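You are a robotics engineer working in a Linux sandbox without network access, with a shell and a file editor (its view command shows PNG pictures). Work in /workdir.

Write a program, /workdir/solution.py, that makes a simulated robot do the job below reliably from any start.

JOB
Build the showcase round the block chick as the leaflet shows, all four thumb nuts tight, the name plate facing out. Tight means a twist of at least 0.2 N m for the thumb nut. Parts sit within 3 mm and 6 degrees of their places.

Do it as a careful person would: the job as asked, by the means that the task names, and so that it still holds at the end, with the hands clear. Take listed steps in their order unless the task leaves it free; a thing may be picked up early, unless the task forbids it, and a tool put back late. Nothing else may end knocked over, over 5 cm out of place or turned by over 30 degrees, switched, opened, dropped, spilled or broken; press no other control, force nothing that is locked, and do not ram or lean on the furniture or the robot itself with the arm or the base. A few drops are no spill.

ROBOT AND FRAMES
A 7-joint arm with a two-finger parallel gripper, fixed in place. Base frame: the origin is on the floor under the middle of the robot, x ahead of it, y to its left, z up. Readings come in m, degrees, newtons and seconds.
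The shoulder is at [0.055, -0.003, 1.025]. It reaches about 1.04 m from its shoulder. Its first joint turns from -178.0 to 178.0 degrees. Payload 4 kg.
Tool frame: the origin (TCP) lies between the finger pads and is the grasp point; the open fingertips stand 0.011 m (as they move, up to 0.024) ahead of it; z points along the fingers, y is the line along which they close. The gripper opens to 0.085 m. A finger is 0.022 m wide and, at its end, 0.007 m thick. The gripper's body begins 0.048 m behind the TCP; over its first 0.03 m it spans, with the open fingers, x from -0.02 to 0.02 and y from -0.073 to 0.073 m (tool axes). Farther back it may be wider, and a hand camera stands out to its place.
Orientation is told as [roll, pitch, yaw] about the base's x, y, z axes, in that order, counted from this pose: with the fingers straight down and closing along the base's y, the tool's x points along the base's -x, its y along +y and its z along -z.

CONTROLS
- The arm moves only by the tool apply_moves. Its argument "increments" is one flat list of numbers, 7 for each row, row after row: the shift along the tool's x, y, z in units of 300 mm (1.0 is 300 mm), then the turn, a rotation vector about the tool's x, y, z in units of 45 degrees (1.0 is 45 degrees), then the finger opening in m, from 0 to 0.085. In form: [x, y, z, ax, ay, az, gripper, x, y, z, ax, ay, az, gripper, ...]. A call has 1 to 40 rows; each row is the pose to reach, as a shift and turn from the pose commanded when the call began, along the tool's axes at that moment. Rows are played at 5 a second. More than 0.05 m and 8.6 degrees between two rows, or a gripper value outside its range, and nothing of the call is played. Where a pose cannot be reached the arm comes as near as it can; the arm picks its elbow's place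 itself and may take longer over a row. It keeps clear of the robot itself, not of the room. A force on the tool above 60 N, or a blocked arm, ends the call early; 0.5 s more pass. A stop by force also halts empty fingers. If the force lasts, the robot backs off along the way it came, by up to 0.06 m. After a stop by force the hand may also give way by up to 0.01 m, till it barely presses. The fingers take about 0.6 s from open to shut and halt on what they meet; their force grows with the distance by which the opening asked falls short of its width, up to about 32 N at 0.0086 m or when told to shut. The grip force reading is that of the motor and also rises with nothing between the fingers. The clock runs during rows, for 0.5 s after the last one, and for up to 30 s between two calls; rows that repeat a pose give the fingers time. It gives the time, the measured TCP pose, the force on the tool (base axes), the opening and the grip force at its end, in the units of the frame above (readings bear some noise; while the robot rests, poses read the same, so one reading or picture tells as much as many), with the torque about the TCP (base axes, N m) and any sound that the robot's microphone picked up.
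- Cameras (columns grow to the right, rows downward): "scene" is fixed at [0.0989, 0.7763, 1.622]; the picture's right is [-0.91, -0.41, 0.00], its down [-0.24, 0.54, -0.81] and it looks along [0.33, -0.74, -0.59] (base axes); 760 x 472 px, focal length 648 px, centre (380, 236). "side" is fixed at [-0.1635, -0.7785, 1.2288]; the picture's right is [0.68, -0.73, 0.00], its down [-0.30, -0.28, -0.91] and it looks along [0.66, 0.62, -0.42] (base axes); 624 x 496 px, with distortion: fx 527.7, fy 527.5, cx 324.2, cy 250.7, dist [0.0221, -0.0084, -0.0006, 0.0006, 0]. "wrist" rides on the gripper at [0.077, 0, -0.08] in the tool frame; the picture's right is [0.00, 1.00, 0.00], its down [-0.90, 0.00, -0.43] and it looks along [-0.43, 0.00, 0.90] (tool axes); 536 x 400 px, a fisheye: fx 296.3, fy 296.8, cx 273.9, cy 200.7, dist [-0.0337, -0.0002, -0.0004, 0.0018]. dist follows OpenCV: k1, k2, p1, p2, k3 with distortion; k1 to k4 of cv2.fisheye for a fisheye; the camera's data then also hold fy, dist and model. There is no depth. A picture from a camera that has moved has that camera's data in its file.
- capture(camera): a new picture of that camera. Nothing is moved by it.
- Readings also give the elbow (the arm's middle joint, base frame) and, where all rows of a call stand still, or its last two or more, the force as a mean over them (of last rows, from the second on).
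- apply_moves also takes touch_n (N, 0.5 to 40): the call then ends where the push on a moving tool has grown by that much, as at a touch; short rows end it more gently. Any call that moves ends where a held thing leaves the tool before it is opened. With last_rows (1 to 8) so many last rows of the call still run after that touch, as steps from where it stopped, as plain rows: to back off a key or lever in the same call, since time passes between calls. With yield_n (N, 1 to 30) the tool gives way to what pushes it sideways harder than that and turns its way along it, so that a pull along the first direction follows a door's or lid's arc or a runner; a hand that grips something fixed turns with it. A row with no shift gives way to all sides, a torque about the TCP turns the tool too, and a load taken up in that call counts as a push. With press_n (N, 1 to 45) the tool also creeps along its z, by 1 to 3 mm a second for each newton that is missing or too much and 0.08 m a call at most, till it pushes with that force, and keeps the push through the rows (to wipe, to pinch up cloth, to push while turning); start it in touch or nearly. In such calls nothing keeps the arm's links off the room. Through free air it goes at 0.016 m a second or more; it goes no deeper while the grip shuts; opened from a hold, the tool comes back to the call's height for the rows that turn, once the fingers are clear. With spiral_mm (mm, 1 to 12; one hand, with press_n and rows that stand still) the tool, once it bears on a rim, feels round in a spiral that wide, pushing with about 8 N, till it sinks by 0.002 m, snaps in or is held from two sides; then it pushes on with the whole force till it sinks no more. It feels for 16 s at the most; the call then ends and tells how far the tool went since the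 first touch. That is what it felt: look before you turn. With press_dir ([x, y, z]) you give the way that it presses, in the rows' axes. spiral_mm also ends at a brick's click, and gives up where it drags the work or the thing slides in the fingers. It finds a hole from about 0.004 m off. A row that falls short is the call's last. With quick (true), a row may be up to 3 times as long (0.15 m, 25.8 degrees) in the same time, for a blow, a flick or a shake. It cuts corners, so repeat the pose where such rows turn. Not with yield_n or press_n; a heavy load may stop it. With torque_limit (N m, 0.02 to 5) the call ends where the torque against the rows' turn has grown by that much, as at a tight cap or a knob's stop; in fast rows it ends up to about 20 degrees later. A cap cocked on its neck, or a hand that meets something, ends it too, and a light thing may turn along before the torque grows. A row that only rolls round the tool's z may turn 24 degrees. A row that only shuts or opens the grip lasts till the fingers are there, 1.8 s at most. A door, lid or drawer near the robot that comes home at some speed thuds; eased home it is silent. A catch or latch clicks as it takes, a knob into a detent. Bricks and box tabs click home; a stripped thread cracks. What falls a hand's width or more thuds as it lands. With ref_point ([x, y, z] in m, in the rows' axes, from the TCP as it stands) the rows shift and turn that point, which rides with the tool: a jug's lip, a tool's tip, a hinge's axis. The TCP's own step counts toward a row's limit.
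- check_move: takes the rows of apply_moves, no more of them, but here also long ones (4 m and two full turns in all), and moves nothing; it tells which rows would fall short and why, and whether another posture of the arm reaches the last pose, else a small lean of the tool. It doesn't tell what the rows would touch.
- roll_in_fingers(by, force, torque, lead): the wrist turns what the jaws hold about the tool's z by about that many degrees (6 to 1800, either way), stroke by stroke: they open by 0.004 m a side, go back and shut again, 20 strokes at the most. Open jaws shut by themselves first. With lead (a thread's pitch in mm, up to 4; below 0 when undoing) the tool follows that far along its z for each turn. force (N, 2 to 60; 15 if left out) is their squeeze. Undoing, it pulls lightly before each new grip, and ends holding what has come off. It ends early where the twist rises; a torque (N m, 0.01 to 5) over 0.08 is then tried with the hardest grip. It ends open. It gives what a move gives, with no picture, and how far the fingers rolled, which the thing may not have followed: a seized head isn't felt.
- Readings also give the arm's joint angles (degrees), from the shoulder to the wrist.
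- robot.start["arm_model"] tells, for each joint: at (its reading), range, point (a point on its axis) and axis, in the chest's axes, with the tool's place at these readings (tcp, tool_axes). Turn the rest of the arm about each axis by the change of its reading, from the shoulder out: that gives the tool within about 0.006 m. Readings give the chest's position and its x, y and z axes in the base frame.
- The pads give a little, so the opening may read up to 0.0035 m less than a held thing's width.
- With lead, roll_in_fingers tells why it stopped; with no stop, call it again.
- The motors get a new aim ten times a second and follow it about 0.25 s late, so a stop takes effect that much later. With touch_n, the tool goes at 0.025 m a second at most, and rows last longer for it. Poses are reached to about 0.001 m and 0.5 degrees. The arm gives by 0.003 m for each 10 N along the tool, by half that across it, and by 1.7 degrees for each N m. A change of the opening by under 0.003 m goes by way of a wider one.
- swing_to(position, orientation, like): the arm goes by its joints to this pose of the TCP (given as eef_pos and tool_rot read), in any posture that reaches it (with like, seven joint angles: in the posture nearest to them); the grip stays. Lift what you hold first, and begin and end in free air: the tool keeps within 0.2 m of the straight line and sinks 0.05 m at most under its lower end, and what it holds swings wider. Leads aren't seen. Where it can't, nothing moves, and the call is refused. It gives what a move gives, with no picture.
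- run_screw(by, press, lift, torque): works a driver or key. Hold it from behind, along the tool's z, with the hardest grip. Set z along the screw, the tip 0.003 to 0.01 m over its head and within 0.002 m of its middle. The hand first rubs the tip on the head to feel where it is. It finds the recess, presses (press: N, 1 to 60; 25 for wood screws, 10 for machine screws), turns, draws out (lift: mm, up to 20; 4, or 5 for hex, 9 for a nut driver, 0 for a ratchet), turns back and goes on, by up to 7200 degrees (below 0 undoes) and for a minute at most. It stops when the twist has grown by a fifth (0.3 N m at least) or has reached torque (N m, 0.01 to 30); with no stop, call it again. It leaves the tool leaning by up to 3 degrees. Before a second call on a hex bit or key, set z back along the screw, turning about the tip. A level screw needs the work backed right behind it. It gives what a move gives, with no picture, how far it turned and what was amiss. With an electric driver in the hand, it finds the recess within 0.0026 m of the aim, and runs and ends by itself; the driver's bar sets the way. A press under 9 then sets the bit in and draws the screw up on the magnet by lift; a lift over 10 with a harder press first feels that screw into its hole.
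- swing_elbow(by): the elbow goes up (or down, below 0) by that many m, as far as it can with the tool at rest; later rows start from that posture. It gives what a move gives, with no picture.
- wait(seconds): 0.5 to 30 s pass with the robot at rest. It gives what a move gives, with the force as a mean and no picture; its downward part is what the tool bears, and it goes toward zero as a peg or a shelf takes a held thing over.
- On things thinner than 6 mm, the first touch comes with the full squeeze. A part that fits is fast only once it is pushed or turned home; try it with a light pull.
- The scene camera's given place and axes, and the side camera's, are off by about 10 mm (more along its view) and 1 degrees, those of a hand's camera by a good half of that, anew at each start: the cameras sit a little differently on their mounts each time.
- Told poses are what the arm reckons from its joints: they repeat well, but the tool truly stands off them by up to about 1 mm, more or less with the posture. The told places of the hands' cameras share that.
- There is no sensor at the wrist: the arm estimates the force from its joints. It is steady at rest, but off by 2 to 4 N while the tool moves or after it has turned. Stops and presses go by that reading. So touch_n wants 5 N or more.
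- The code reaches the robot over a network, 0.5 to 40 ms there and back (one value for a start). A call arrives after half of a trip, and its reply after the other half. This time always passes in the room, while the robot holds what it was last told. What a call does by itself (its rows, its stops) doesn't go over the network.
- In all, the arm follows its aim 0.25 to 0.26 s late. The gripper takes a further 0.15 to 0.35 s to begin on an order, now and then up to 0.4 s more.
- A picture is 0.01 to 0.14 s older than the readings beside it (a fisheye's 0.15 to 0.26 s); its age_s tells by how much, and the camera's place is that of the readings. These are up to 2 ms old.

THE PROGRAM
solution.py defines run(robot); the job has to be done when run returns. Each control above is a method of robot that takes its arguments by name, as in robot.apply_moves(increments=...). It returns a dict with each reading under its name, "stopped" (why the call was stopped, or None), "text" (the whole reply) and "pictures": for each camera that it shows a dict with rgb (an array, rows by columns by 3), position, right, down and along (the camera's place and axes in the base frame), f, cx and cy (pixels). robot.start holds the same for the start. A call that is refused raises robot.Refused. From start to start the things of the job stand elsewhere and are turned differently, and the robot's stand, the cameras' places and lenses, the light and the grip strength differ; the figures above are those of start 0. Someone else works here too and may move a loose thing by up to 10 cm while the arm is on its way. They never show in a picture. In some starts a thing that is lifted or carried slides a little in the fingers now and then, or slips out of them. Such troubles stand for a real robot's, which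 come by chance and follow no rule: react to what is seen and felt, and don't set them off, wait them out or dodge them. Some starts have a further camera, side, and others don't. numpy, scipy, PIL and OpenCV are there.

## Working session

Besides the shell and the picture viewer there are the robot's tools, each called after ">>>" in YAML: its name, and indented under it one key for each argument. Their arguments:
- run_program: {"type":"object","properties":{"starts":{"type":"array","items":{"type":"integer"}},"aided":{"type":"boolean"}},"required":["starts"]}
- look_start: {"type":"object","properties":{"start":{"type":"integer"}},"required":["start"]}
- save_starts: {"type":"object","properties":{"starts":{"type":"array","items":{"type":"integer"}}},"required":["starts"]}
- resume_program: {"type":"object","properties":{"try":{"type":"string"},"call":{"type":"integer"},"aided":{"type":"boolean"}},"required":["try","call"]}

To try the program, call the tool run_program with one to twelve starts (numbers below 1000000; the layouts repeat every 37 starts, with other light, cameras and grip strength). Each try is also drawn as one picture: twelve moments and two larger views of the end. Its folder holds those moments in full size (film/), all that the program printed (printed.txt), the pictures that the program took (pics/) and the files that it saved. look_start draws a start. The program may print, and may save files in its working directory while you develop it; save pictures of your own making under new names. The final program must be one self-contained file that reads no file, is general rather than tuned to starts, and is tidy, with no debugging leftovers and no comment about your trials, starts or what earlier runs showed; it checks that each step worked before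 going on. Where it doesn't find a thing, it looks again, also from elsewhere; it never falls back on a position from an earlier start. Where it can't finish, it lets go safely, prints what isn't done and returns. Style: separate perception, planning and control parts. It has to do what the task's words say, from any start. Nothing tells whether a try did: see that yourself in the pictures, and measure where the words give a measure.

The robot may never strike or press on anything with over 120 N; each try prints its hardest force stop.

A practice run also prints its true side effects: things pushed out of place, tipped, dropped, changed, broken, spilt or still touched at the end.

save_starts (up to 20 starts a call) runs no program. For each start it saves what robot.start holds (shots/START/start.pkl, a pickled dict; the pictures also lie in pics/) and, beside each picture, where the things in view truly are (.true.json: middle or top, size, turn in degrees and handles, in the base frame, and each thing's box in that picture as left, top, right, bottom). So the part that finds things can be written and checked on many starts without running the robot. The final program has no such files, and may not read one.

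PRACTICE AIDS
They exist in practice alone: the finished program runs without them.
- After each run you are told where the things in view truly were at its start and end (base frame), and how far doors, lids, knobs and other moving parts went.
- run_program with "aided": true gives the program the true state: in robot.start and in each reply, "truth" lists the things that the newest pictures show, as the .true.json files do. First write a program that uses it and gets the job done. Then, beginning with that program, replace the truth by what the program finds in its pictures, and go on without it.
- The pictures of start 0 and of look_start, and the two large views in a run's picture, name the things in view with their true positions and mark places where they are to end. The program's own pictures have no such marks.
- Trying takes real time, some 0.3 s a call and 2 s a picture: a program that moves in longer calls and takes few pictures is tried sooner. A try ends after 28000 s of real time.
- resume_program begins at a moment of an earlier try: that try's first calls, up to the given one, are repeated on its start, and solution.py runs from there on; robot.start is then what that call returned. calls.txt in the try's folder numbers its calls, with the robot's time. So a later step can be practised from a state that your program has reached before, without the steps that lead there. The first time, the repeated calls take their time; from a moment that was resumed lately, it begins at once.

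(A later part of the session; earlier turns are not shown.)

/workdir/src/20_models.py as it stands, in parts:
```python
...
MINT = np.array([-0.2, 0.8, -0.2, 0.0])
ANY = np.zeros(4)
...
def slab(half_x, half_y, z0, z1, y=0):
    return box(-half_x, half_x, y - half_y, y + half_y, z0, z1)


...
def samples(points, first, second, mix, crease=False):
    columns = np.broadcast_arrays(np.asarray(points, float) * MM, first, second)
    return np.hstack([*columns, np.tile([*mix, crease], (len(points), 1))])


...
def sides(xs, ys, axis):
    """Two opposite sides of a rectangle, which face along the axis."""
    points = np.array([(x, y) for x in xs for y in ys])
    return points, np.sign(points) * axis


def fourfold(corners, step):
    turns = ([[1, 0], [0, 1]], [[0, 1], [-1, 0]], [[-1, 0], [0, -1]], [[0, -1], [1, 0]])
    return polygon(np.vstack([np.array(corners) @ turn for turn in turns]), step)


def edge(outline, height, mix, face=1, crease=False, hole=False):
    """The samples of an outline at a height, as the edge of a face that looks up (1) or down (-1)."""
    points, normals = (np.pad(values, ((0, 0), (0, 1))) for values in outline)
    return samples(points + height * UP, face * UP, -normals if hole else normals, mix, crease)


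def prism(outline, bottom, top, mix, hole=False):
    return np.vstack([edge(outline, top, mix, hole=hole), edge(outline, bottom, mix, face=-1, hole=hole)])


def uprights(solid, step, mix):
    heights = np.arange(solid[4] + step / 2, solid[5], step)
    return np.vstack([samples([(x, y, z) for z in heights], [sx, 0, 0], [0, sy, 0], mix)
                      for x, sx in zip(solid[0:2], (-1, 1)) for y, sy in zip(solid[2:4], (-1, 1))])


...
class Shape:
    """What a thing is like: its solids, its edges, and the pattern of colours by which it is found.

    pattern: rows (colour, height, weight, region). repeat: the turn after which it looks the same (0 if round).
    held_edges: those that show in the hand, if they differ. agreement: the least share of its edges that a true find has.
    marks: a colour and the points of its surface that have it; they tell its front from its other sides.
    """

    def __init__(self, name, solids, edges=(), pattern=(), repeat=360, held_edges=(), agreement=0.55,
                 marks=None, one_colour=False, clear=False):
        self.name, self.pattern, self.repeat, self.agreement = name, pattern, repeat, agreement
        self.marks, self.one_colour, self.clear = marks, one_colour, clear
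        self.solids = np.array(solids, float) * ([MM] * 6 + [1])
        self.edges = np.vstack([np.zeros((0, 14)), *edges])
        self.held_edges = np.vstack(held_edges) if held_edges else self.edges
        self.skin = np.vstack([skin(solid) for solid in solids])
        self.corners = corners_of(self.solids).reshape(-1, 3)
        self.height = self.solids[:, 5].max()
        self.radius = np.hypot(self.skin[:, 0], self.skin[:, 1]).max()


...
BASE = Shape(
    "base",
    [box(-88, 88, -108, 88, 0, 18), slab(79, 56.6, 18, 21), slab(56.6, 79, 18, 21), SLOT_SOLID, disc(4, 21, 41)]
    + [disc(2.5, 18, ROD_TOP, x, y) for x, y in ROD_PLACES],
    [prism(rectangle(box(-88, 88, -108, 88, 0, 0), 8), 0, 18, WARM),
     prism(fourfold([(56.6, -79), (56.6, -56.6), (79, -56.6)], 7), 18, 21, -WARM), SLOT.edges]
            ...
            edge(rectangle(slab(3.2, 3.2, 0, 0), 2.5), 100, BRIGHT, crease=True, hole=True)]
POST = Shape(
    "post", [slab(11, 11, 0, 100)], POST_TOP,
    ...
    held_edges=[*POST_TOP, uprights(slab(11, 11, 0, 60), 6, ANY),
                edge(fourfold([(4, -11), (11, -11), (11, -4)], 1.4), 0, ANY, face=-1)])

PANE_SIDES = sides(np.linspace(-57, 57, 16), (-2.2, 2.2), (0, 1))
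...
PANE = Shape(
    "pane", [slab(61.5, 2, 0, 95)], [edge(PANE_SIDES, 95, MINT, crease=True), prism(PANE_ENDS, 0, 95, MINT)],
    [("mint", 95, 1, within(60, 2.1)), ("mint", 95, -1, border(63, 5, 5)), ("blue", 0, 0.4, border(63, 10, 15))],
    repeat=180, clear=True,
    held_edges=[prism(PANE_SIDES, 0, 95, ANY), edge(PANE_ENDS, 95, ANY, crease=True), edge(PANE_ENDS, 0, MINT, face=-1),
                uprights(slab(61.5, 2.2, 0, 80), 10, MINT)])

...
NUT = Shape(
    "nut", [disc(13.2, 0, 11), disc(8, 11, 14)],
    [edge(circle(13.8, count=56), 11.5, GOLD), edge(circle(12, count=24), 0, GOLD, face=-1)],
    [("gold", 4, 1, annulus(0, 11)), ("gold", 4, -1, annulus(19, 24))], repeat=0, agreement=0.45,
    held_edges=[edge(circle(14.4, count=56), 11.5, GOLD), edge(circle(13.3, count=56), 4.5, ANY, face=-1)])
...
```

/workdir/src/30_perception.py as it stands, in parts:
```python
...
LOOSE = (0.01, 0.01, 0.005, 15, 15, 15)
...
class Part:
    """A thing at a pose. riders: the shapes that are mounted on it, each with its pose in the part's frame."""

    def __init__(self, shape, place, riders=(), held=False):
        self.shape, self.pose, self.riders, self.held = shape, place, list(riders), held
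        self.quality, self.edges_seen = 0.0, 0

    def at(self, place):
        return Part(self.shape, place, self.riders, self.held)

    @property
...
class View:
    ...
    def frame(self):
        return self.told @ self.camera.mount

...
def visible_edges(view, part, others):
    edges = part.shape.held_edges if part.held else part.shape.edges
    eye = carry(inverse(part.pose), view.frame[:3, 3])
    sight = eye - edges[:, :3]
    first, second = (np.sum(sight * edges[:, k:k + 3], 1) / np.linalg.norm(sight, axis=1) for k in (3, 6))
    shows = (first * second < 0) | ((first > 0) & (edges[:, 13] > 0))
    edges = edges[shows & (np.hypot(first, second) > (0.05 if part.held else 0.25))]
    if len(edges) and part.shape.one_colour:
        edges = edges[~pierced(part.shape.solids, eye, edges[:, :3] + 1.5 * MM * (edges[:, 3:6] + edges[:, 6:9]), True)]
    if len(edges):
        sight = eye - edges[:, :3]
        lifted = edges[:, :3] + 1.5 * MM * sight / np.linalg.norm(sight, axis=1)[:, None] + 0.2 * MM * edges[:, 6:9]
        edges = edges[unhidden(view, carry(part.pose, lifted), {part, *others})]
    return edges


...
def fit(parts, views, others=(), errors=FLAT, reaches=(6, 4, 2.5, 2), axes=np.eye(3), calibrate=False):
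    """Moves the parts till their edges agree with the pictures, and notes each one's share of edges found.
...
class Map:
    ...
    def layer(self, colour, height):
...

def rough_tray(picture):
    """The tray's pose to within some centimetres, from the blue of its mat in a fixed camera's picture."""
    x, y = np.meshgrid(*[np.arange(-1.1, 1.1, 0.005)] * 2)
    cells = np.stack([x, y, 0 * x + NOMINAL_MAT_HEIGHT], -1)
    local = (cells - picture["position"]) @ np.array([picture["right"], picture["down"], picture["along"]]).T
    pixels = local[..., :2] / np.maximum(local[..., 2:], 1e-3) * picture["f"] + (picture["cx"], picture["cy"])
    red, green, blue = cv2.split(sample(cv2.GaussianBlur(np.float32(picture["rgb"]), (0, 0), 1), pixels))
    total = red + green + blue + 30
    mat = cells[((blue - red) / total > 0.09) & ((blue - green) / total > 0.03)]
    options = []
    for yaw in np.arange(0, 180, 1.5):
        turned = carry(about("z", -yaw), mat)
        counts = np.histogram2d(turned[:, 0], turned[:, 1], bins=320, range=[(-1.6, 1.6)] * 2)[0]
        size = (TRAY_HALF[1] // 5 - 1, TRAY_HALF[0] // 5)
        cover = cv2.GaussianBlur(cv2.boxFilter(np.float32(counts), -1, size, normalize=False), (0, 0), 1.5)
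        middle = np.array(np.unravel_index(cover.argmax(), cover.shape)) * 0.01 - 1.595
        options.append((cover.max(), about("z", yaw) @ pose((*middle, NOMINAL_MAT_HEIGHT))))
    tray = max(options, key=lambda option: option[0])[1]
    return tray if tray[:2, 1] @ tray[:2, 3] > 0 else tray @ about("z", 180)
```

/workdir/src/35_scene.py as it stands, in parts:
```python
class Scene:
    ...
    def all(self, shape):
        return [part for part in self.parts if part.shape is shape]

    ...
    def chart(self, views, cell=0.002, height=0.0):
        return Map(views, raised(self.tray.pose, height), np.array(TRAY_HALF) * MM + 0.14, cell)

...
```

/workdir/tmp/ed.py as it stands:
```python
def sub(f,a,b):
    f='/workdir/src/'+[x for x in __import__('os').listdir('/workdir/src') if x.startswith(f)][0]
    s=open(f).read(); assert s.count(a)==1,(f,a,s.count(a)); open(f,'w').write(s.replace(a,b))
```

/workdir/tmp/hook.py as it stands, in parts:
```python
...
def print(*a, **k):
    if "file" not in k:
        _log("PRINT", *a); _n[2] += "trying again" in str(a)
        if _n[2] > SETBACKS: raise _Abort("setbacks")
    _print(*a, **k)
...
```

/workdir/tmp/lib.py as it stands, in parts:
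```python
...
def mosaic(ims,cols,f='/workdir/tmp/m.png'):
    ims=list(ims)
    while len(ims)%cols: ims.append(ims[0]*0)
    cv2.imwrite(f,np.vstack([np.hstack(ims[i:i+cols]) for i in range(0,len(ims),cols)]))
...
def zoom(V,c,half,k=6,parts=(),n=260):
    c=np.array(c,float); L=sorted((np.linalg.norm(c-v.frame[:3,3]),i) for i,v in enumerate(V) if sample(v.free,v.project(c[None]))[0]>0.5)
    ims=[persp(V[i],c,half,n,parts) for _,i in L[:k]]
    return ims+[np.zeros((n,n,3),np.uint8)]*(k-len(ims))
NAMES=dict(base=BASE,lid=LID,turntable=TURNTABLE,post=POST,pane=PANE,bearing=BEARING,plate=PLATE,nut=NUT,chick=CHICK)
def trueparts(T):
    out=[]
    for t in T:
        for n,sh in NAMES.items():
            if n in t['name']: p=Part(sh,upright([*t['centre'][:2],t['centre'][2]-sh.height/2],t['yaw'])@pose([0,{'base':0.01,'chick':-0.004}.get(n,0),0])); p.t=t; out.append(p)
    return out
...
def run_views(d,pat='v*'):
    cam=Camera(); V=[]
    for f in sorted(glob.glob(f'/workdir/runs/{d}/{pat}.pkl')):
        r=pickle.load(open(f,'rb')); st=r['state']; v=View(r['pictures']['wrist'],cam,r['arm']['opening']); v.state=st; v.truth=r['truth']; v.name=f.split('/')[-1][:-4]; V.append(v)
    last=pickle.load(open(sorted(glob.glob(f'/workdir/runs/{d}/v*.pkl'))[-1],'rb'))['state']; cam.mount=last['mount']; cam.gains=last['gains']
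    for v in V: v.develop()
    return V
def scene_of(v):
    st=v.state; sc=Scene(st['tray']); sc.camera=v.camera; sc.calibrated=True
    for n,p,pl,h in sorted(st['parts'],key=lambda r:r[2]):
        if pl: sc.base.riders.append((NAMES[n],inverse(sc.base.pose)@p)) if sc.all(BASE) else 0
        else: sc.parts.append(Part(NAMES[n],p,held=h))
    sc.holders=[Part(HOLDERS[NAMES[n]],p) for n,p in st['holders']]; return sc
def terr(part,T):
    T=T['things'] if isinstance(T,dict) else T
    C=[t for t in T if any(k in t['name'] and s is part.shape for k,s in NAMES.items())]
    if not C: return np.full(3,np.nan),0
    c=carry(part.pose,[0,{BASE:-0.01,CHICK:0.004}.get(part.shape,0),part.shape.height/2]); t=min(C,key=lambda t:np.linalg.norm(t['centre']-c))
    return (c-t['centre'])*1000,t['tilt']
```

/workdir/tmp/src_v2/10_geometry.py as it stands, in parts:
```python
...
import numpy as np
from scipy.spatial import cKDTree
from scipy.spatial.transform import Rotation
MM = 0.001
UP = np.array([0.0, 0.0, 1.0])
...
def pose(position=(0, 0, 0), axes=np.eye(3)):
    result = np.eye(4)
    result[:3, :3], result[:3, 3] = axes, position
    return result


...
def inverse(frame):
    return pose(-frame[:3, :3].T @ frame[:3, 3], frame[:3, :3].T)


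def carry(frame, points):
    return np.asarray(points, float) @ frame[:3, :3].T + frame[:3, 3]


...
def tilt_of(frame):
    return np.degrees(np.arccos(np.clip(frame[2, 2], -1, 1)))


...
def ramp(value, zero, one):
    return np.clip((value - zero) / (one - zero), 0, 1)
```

View /workdir/tmp/m1.png

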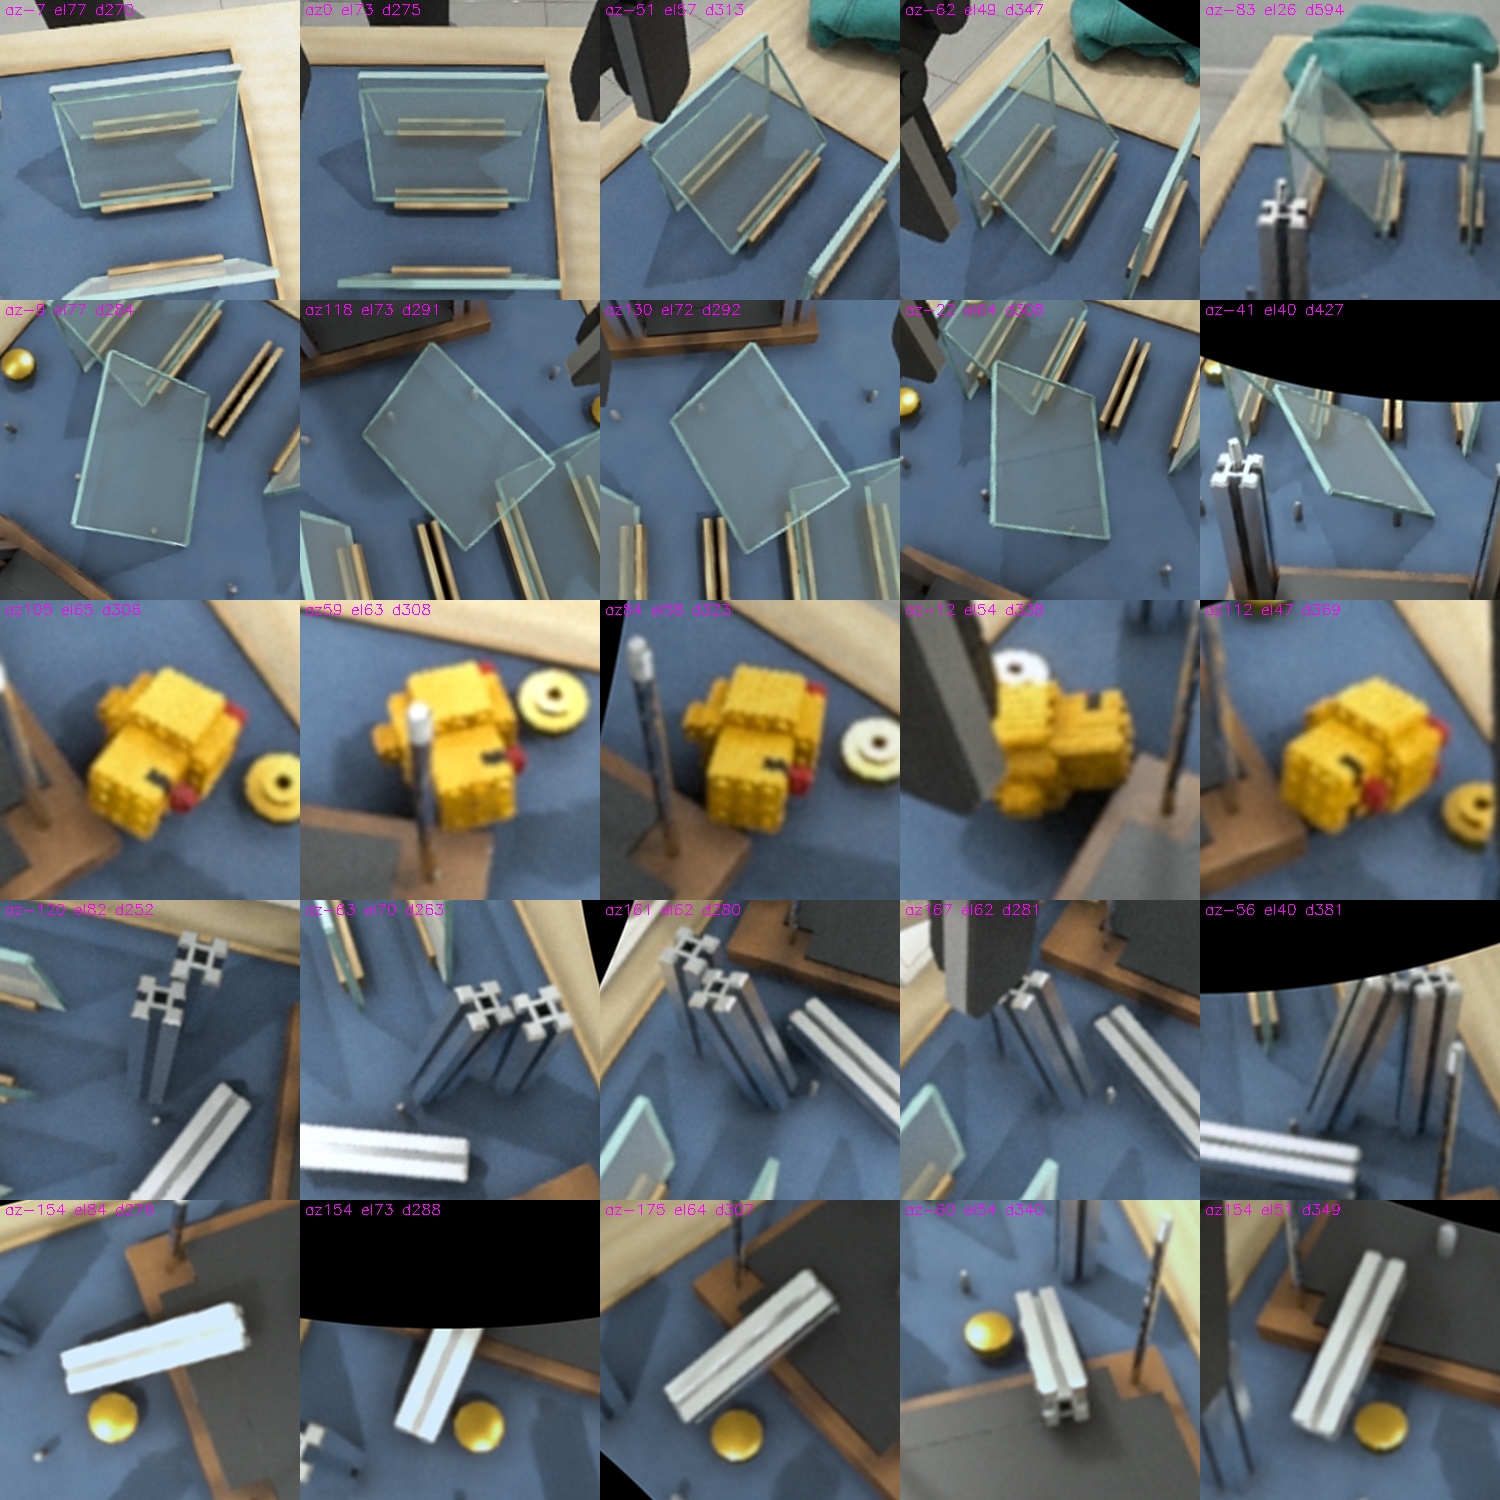

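View /workdir/tmp/m.png

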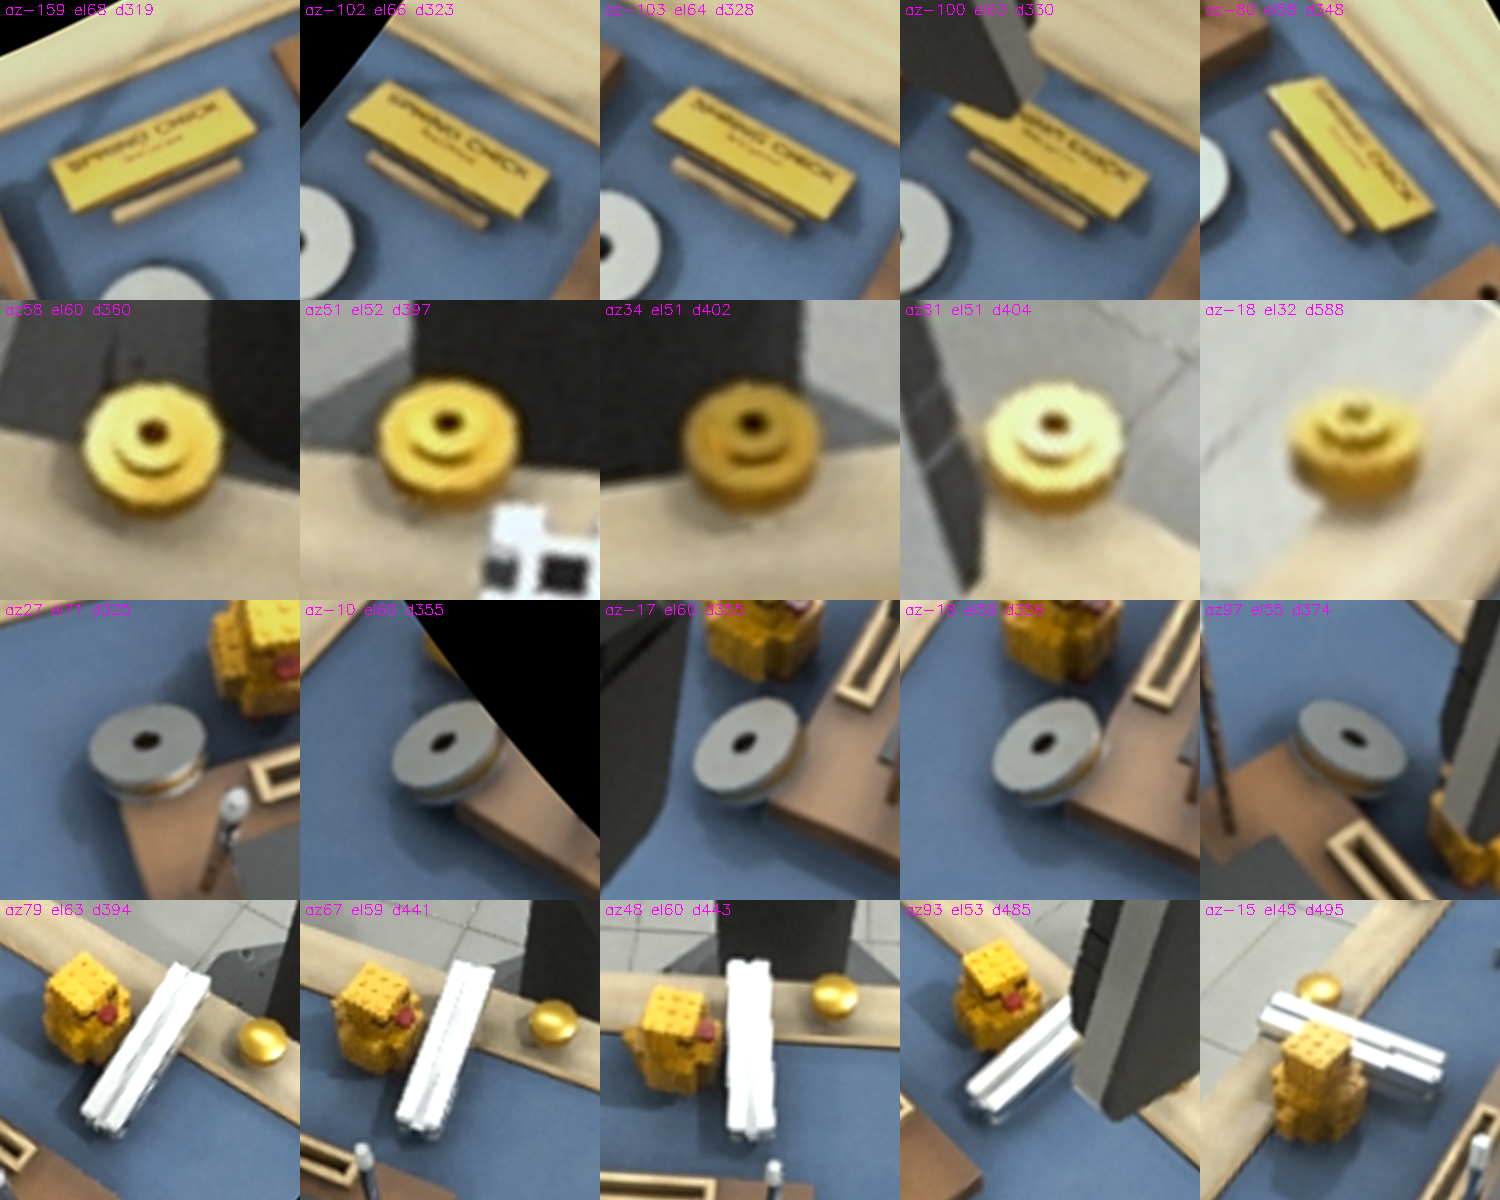

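```bash
cd /workdir
python3 - <<'E'
exec(open('tmp/ed.py').read())
# models
sub('20','''def uprights(solid, step, mix):
    heights = np.arange(solid[4] + step / 2, solid[5], step)
    return np.vstack([samples([(x, y, z) for z in heights], [sx, 0, 0], [0, sy, 0], mix)
''','''def uprights(solid, step, mix, crease=False):
    heights = np.arange(solid[4] + step / 2, solid[5], step)
    return np.vstack([samples([(x, y, z) for z in heights], [sx, 0, 0], [0, sy, 0], mix, crease)
''')
sub('20','''    marks: a colour and the points of its surface that have it; they tell its front from its other sides.
    """

    def __init__(self, name, solids, edges=(), pattern=(), repeat=360, held_edges=(), agreement=0.55,
                 marks=None, one_colour=False, clear=False):''','''    fallen_edges: those that show however it lies.
    marks: a colour and the points of its surface that have it; they tell its front from its other sides.
    """

    def __init__(self, name, solids, edges=(), pattern=(), repeat=360, held_edges=(), fallen_edges=(), agreement=0.55,
                 marks=None, one_colour=False, clear=False):''')
sub('20','''        self.held_edges = np.vstack(held_edges) if held_edges else self.edges
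''','''        self.held_edges, self.fallen_edges = (np.vstack(edges) if edges else self.edges for edges in (held_edges, fallen_edges))
''')
sub('20','''                edge(fourfold([(4, -11), (11, -11), (11, -4)], 1.4), 0, ANY, face=-1)])''','''                edge(fourfold([(4, -11), (11, -11), (11, -4)], 1.4), 0, ANY, face=-1)],
    fallen_edges=[uprights(slab(11, 11, 0, 100), 9, ANY, crease=True),
                  *(edge(POST_RAILS, height, ANY, face, crease=True) for height, face in ((0, -1), (100, 1)))])''')
sub('20','''POST = Shape(''','''POST_RAILS = [np.vstack(rows) for rows in zip(sides((-9, -6, 6, 9), (-11, 11), (0, 1)), sides((-11, 11), (-9, -6, 6, 9), (1, 0)))]
POST = Shape(''')
sub('20','''                uprights(slab(61.5, 2.2, 0, 80), 10, MINT)])''','''                uprights(slab(61.5, 2.2, 0, 80), 10, MINT)],
    fallen_edges=[prism(PANE_SIDES, 0, 95, MINT), uprights(slab(61.5, 2.2, 0, 95), 8, MINT)])''')
# perception
sub('30','''    def __init__(self, shape, place, riders=(), held=False):
        self.shape, self.pose, self.riders, self.held = shape, place, list(riders), held
''','''    def __init__(self, shape, place, riders=(), held=False, fallen=False):
        self.shape, self.pose, self.riders, self.held, self.fallen = shape, place, list(riders), held, fallen
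''')
sub('30','''        return Part(self.shape, place, self.riders, self.held)
''','''        return Part(self.shape, place, self.riders, self.held, self.fallen)

    @property
    def edges(self):
        return self.shape.held_edges if self.held else self.shape.fallen_edges if self.fallen else self.shape.edges
''')
sub('30','''    edges = part.shape.held_edges if part.held else part.shape.edges
    eye = carry(inverse(part.pose), view.frame[:3, 3])
''','''    edges, eye = part.edges, carry(inverse(part.pose), view.frame[:3, 3])
''')
sub('30','''def rough_tray(picture):''','''class Volume:
    """The space over a map: how well the pictures agree that each cell has a colour, except where known things are."""

    def __init__(self, chart, colour, known):
        self.cell, self.origin = chart.cell, pose(chart.cells[0, 0] - 0.01 * UP, chart.frame[:3, :3])
        self.values = np.stack([chart.layer(colour, height).T for height in np.arange(-10, 150, self.cell / MM)], 2) ** 2
        taken = np.zeros(self.values.shape, bool)
        for thing in known:
            taken.flat[self.index(carry(inverse(self.origin) @ thing.pose, thing.shape.skin))] = True
        self.values[binary_dilation(taken, np.ones((3, 3, 3)))] = 0

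    def index(self, points):
        return np.ravel_multi_index(np.moveaxis(np.int32(points / self.cell + 0.5), -1, 0), self.values.shape, "clip")

    def matches(self, shape, count, random):
        """Poses at which the colour ends at the edges of the shape's upper faces; a random search that keeps the best."""
        edges = shape.fallen_edges[random.permutation(len(shape.fallen_edges))[:64]]
        middle, points = shape.height / 2 * UP, np.tile(edges[:, :3], (2, 1))
        faces, outwards = np.vstack([edges[:, 3:6], edges[:, 6:9]]), np.vstack([edges[:, 6:9], edges[:, 3:6]])
        inside, outside = (points - middle + offset * outwards for offset in (-MM if shape.clear else -3 * MM, 7 * MM))

        def score(values, turns, middles):
            axes = turns.as_matrix().transpose(0, 2, 1)
            on, off = (values.flat[self.index(each @ axes + middles[:, None])] for each in (inside, outside))
            weights = ramp(axes[..., 2] @ faces.T, 0.2, 0.8)
            sunk = ramp(np.min(axes[..., 2] @ (shape.corners - middle).T, 1) + middles[:, 2], 0, -0.01)
            return np.sum(weights * (on - off), 1) / np.sqrt(weights.sum(1)) * (1 - sunk)

        blurred = gaussian_filter(self.values, 1.2)
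        contrast = np.maximum(blurred - gaussian_filter(self.values, 4), 0).ravel().astype(float) ** 2 + 1e-12
        cells = np.unravel_index(random.choice(contrast.size, 30000, p=contrast / contrast.sum()), blurred.shape)
        turns = Rotation.from_quat(random.normal(size=(30000, 4)))
        middles = np.transpose(cells) * self.cell - turns.apply(random.choice(inside, 30000))
        for values, kept, stride in ((blurred, 3000, 10), (blurred, 1000, 5), (self.values, 300, 2.5)):
            scores = score(values, turns, middles)
            best = np.argsort(-scores)[:kept]
            turns, middles, scores = turns[best], middles[best], scores[best]
            for _ in range(25):
                steps = random.normal(size=(kept, 6)) * stride * random.random((kept, 1))
                new_turns, new_middles = Rotation.from_rotvec(1.5 * steps[:, 3:], degrees=True) * turns, middles + steps[:, :3] * MM
                new_scores = score(values, new_turns, new_middles)
                better = new_scores > scores
                turns[better], middles[better], scores[better] = new_turns[better], new_middles[better], new_scores[better]
        found = []
        for k in np.argsort(-scores):
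            place = self.origin @ pose(middles[k], turns[k].as_matrix()) @ pose(-middle)
            if len(found) < count and all(mismatch(shape, place, other) > 10 * MM for other in found):
                found.append(place)
        return found


def mismatch(shape, first, second):
    """How far apart the corners of a shape are at two poses, whichever corner is taken for which."""
    return cKDTree(carry(first, shape.corners)).query(carry(second, shape.corners))[0].max()


def rough_tray(picture):''')
sub('10','''from scipy.spatial import cKDTree''','''from scipy.ndimage import binary_dilation, gaussian_filter
from scipy.spatial import cKDTree''')
E
cat > tmp/b5.py <<'E'
exec(open('tmp/lib.py').read())
CASES=[('016_start0','pane',(415,90,798),slice(-10,None)),('016_start2','pane',(535,189,798),slice(-10,None)),('016_start5','pane',(301,512,778),slice(-10,None)),('015_start0','pane',(479,49,791),slice(65,78)),('015_start0','pane',(479,49,791),slice(65,68)),
('016_start4','post',(409,433,799),slice(-10,None)),('016_start4','post',(395,371,760),slice(-10,None)),('016_start7','post',(470,439,777),slice(-10,None)),('016_start8','post',(315,297,763),slice(28,41)),('015_start20','post',(435,171,760),slice(43,56)),('015_start20','post',(435,171,760),slice(43,46)),('016_start1','post',(458,369,799),slice(-10,None)),
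('016_start4','post',(366,361,803),slice(20,23)),
('016_start4','chick',(376,234,773),slice(-10,None)),('016_start7','plate',(679,307,757),slice(-10,None)),('016_start3','bearing',(375,252,764),slice(-10,None))]
def case(k):
    d,n,c,sl=CASES[k]; A=run_views(d); V=A[sl]; c=np.array(c)*MM; sh=NAMES[n]
    first=[v for v in A if 'grasp' in v.name][0]; sc=scene_of(first); T=V[-1].truth; T=T['things'] if isinstance(T,dict) else T
    TP=[p for p in trueparts(T) if np.linalg.norm(np.array(p.t['centre'])-c)>0.004]
    sc.parts=[p for p in sc.parts if p.shape in (BASE,NUT)]+[p for p in TP if p.shape not in (BASE,NUT) and p.t['tilt']<6]
    tilt=[t['tilt'] for t in T if np.linalg.norm(np.array(t['centre'])-c)<0.004]
    return sc,V,sh,c,T,tilt
if __name__=='__main__' and len(sys.argv)>1:
  ims=[]
  for k in map(int,sys.argv[1].split(',')):
    sc,V,sh,c,T,tilt=case(k); t0=time.time()
    for p in sc.all(sh):
        if sh is PANE: p.fallen=True; fit([p],V,sc.things,(.002,.002,.0005,3,3,2),(6,4,2.5,2))
    vol=Volume(sc.chart(V,0.003),sh.pattern[0][0],sc.things); t1=time.time()
    M=vol.matches(sh,8,np.random.default_rng(0)); t2=time.time()
    print(k,CASES[k][:3],tilt,len(V),f'{t1-t0:.1f} {t2-t1:.1f}')
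    R=[]
    for m in M:
        p=Part(sh,m,fallen=True); e0,_=terr(p,T); fit([p],V,sc.things,LOOSE,(8,5,3,2,2)); e,tt=terr(p,T); R.append(p)
        print('    ',np.round(e0),'->',np.round(e,1),f'tilt {min(tilt_of(p.pose),180-tilt_of(p.pose)):.0f}/{tt} q{p.quality:.2f}/{p.edges_seen}')
    ims+=zoom(V,c,{PANE:0.11,POST:0.08}.get(sh,0.055),4,[max(R,key=lambda p:p.quality)],n=300)
  mosaic(ims,4,sys.argv[2] if len(sys.argv)>2 else '/workdir/tmp/m.png')
E
export OMP_NUM_THREADS=1; python3 tmp/b5.py 0,1,2,3,4 /workdir/tmp/m1.png > tmp/o1 2>&1 & python3 tmp/b5.py 5,7,8,9,10,11 > tmp/o2 2>&1; wait; cat tmp/o1 tmp/o2
```

```text
0 ('016_start0', 'pane', (415, 90, 798)) [42] 10 3.8 1.9
     [ 6. -2. 14.] -> [7.5 3.  6.7] tilt 11/0 q0.49/235
     [13. -8. 10.] -> [ 4.9 -4.4 -0. ] tilt 13/4 q0.38/291
     [  7. -12.   7.] -> [ 3.  -4.3  3.3] tilt 3/0 q0.67/251
     [-26.   8.  16.] -> [-26.9   5.5  11.8] tilt 35/0 q0.43/280
     [-4. -5. 19.] -> [-6.   1.  10.7] tilt 43/42 q0.75/288
     [ 5. 30. 13.] -> [ 4.3 26.3  4.6] tilt 7/0 q0.44/236
     [ 6. -2. 14.] -> [ 7.8 12.1  6.4] tilt 11/0 q0.52/233
     [-6. -8. 18.] -> [-6.   1.  10.7] tilt 43/42 q0.75/288
1 ('016_start2', 'pane', (535, 189, 798)) [42] 10 3.7 1.8
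     [-28.   7.  20.] -> [-25.1   4.4  22.7] tilt 45/0 q0.43/281
     [10. -6.  7.] -> [-0.8  0.  -2.3] tilt 3/0 q0.65/286
     [-20.  13.  14.] -> [-22.7  11.5   5. ] tilt 23/4 q0.31/285
     [-11.  23.  13.] -> [-7.5 10.7  2.7] tilt 4/4 q0.47/268
     [ 2. 10.  7.] -> [0.  0.9 1.2] tilt 5/0 q0.65/276
     [-26.   4.  14.] -> [-28.2   2.9   7.7] tilt 31/4 q0.48/289
     [14.  2. 16.] -> [16.4  1.9  6.3] tilt 22/0 q0.33/289
     [24. 14. 16.] -> [26.5 12.2 13.8] tilt 36/0 q0.42/283
2 ('016_start5', 'pane', (301, 512, 778)) [55] 10 3.6 1.7
     [293.  83.  44.] -> [292.4  68.   46.9] tilt 27/3 q0.24/86
     [259.  67.  53.] -> [264.1  75.2  48.2] tilt 30/3 q0.30/82
     [-27.   5.  16.] -> [-28.9   0.8   3.8] tilt 33/3 q0.44/275
     [307.  41.  46.] -> [314.6  48.5  45.5] tilt 22/3 q0.31/83
     [258.  58.  40.] -> [258.3  63.6  40.1] tilt 25/3 q0.39/96
     [315.  20. 103.] -> [326.9  23.4 102.9] tilt 78/3 q0.35/43
     [268.  67.  57.] -> [269.7  71.4  53.1] tilt 34/3 q0.30/76
     [-32. -26.  -4.] -> [-17.2 -30.3  -4.5] tilt 30/4 q0.66/212
3 ('015_start0', 'pane', (479, 49, 791)) [31] 13 4.5 1.7
     [  2. -11.   9.] -> [-1.   1.2  3.1] tilt 5/0 q0.76/469
     [-10.  24.   9.] -> [ 0.1 20.7 -1.8] tilt 3/0 q0.54/469
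     [-5. 27.  7.] -> [-0.6  3.1  1.7] tilt 7/0 q0.71/467
     [-28.  -2.  19.] -> [27.5 -3.2 14.5] tilt 40/4 q0.45/476
     [  5. -24.  15.] -> [  2.6 -37.2  11.7] tilt 14/0 q0.39/436
     [-18.  30.  10.] -> [-20.2  19.9   3.9] tilt 28/0 q0.33/474
     [ -6. -15.  11.] -> [-1.9 -2.3  5.3] tilt 11/4 q0.67/432
     [21. 13. 16.] -> [31.4  9.  10.7] tilt 40/0 q0.49/465
4 ('015_start0', 'pane', (479, 49, 791)) [31] 3 1.2 1.8
     [ 9. -8. 13.] -> [ 3.2 -2.5 12.5] tilt 3/4 q0.57/136
     [  0. -28.  19.] -> [ -2.7 -25.6  11.3] tilt 19/4 q0.58/142
     [ 7. -1. 13.] -> [ 2.9 -2.2 13.9] tilt 6/4 q0.53/124
     [ -9. -14.  15.] -> [ -4.  -13.6  15. ] tilt 11/4 q0.65/136
     [ 15. -18.  23.] -> [  7.9 -21.9  20.6] tilt 11/4 q0.39/145
     [-11. -22.  22.] -> [ -4.  -15.5  16.5] tilt 12/4 q0.61/137
     [ -5. -11.  19.] -> [ -3.8 -11.   14.4] tilt 11/4 q0.60/135
     [ 15. -17.  13.] -> [ 3.4 -5.1 14.4] tilt 1/4 q0.51/136
5 ('016_start4', 'post', (409, 433, 799)) [20] 10 3.3 1.9
     [ 130. -462.   31.] -> [ 120.  -463.9   35.1] tilt 87/0 q0.21/39
     [-2. -3.  0.] -> [ 0.  -0.5 -0.6] tilt 89/90 q0.78/341
     [-1.  2.  1.] -> [ 0.  -0.5 -0.5] tilt 89/90 q0.77/341
     [ 321. -154.  -11.] -> [ 299.3 -180.1   24.5] tilt 42/3 q0.40/88
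     [ 199. -529.   89.] -> [ 198.7 -529.    89.4] tilt 83/0 q0.00/8
     [ 320. -153.   -9.] -> [ 325.2 -146.9  -16.5] tilt 49/3 q0.38/100
     [ 469. -544.  119.] -> [ 467.9 -543.6  110.3] tilt 86/90 q0.35/62
     [ 144. -452.   34.] -> [ 151.4 -442.5   38.4] tilt 78/0 q0.32/37
7 ('016_start7', 'post', (470, 439, 777)) [68] 10 3.4 2.3
     [-323.  243.   82.] -> [-318.7  232.    59.8] tilt 67/0 q0.22/55
     [ 388. -505.  104.] -> [ 379.3 -503.3   99.2] tilt 86/68 q0.38/68
     [-316.  234.   82.] -> [-312.8  232.2   80.4] tilt 89/0 q0.06/52
     [-315.  242.   82.] -> [-315.9  243.5   84.8] tilt 87/0 q0.11/27
     [-323.  244.   82.] -> [-323.3  243.7   82. ] tilt 89/0 q0.00/39
     [-315.  263.   81.] -> [-319.5  262.8   81.8] tilt 89/0 q0.07/41
     [-226.  322.   82.] -> [-226.9  315.2   71.2] tilt 77/0 q0.10/78
     [106.  23.  59.] -> [105.8  16.9  59.9] tilt 56/0 q0.51/41
8 ('016_start8', 'post', (315, 297, 763)) [86] 13 4.7 2.2
     [-3.  1. -0.] -> [ 0.3 -0.2 -0.1] tilt 87/86 q0.81/600
     [ 2. -2. -2.] -> [ 0.3 -0.2 -0.1] tilt 87/86 q0.81/600
     [-3.  2.  2.] -> [ 0.3 -0.2 -0.1] tilt 87/86 q0.81/600
     [ 0. -2. -4.] -> [ 0.3 -0.2 -0.1] tilt 87/86 q0.82/602
     [0. 4. 5.] -> [ 0.3 -0.1  0.1] tilt 87/86 q0.83/603
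     [2. 7. 2.] -> [ 0.3 -0.2  0. ] tilt 87/86 q0.81/600
     [-8. -8. -0.] -> [ 0.3 -0.1  0.2] tilt 87/86 q0.82/604
     [-5. -3.  2.] -> [ 0.3 -0.2 -0.2] tilt 87/86 q0.82/602
9 ('015_start20', 'post', (435, 171, 760)) [90] 13 4.4 2.0
     [1. 0. 0.] -> [-0.3 -1.8 -0.4] tilt 90/90 q0.75/606
     [-5. -3. -1.] -> [-0.3 -1.8 -0.5] tilt 90/90 q0.75/606
     [2. 0. 5.] -> [-0.3 -1.8 -0.5] tilt 90/90 q0.75/606
     [-194.  354.   63.] -> [-188.3  358.4   57.4] tilt 63/0 q0.30/86
     [-1.  3.  4.] -> [-0.3 -1.8 -0.4] tilt 90/90 q0.75/605
     [-202.  359.   61.] -> [-197.5  347.5   64.4] tilt 70/0 q0.32/97
     [-165.  299.   84.] -> [-166.1  306.2   91.1] tilt 63/0 q0.57/37
     [-3. -5.  1.] -> [ 0.1 -7.7 -1. ] tilt 89/90 q0.61/584
10 ('015_start20', 'post', (435, 171, 760)) [90] 3 1.1 2.2
     [2. 4. 4.] -> [ -2.2 -11.2  -7.9] tilt 84/90 q0.76/101
     [2. 1. 3.] -> [ -2.4 -12.   -9.5] tilt 85/90 q0.75/101
     [-422. -113.   -4.] -> [-432.4 -117.5   -0.2] tilt 89/0 q0.52/50
     [ 1. -7. -3.] -> [ -1.3 -10.1  -6.1] tilt 87/90 q0.75/102
     [-368.  222.   69.] -> [-362.5  230.1   71.3] tilt 86/0 q0.58/9
     [ 3.  9. 15.] -> [-0.  -5.1  4.7] tilt 83/90 q0.68/120
     [-339.  185.   69.] -> [-327.4  188.5   68.5] tilt 87/0 q0.64/22
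     [-357.  -72.   18.] -> [-356.7  -72.5   19.7] tilt 57/0 q0.19/47
11 ('016_start1', 'post', (458, 369, 799)) [0] 10 3.4 2.2
     [403. -83.  60.] -> [419.7 -81.6  63.5] tilt 87/0 q0.45/47
     [-300.  273.   82.] -> [-303.2  265.6  101.2] tilt 68/0 q0.30/44
     [132. 185.  44.] -> [130.5 191.6  51.5] tilt 82/0 q0.52/27
     [383. -75.  71.] -> [380.  -58.3  77.4] tilt 79/0 q0.44/61
     [ 91. 145.  60.] -> [ 82.8 136.7  61.7] tilt 55/0 q0.41/56
     [ 367. -112.   64.] -> [ 365.7 -100.1   62. ] tilt 69/0 q0.45/86
     [ 310. -170.   55.] -> [ 313.4 -169.4   48.2] tilt 68/0 q0.48/160
     [115. 188. -38.] -> [111.4 186.4 -39. ] tilt 78/0 q0.55/142
```

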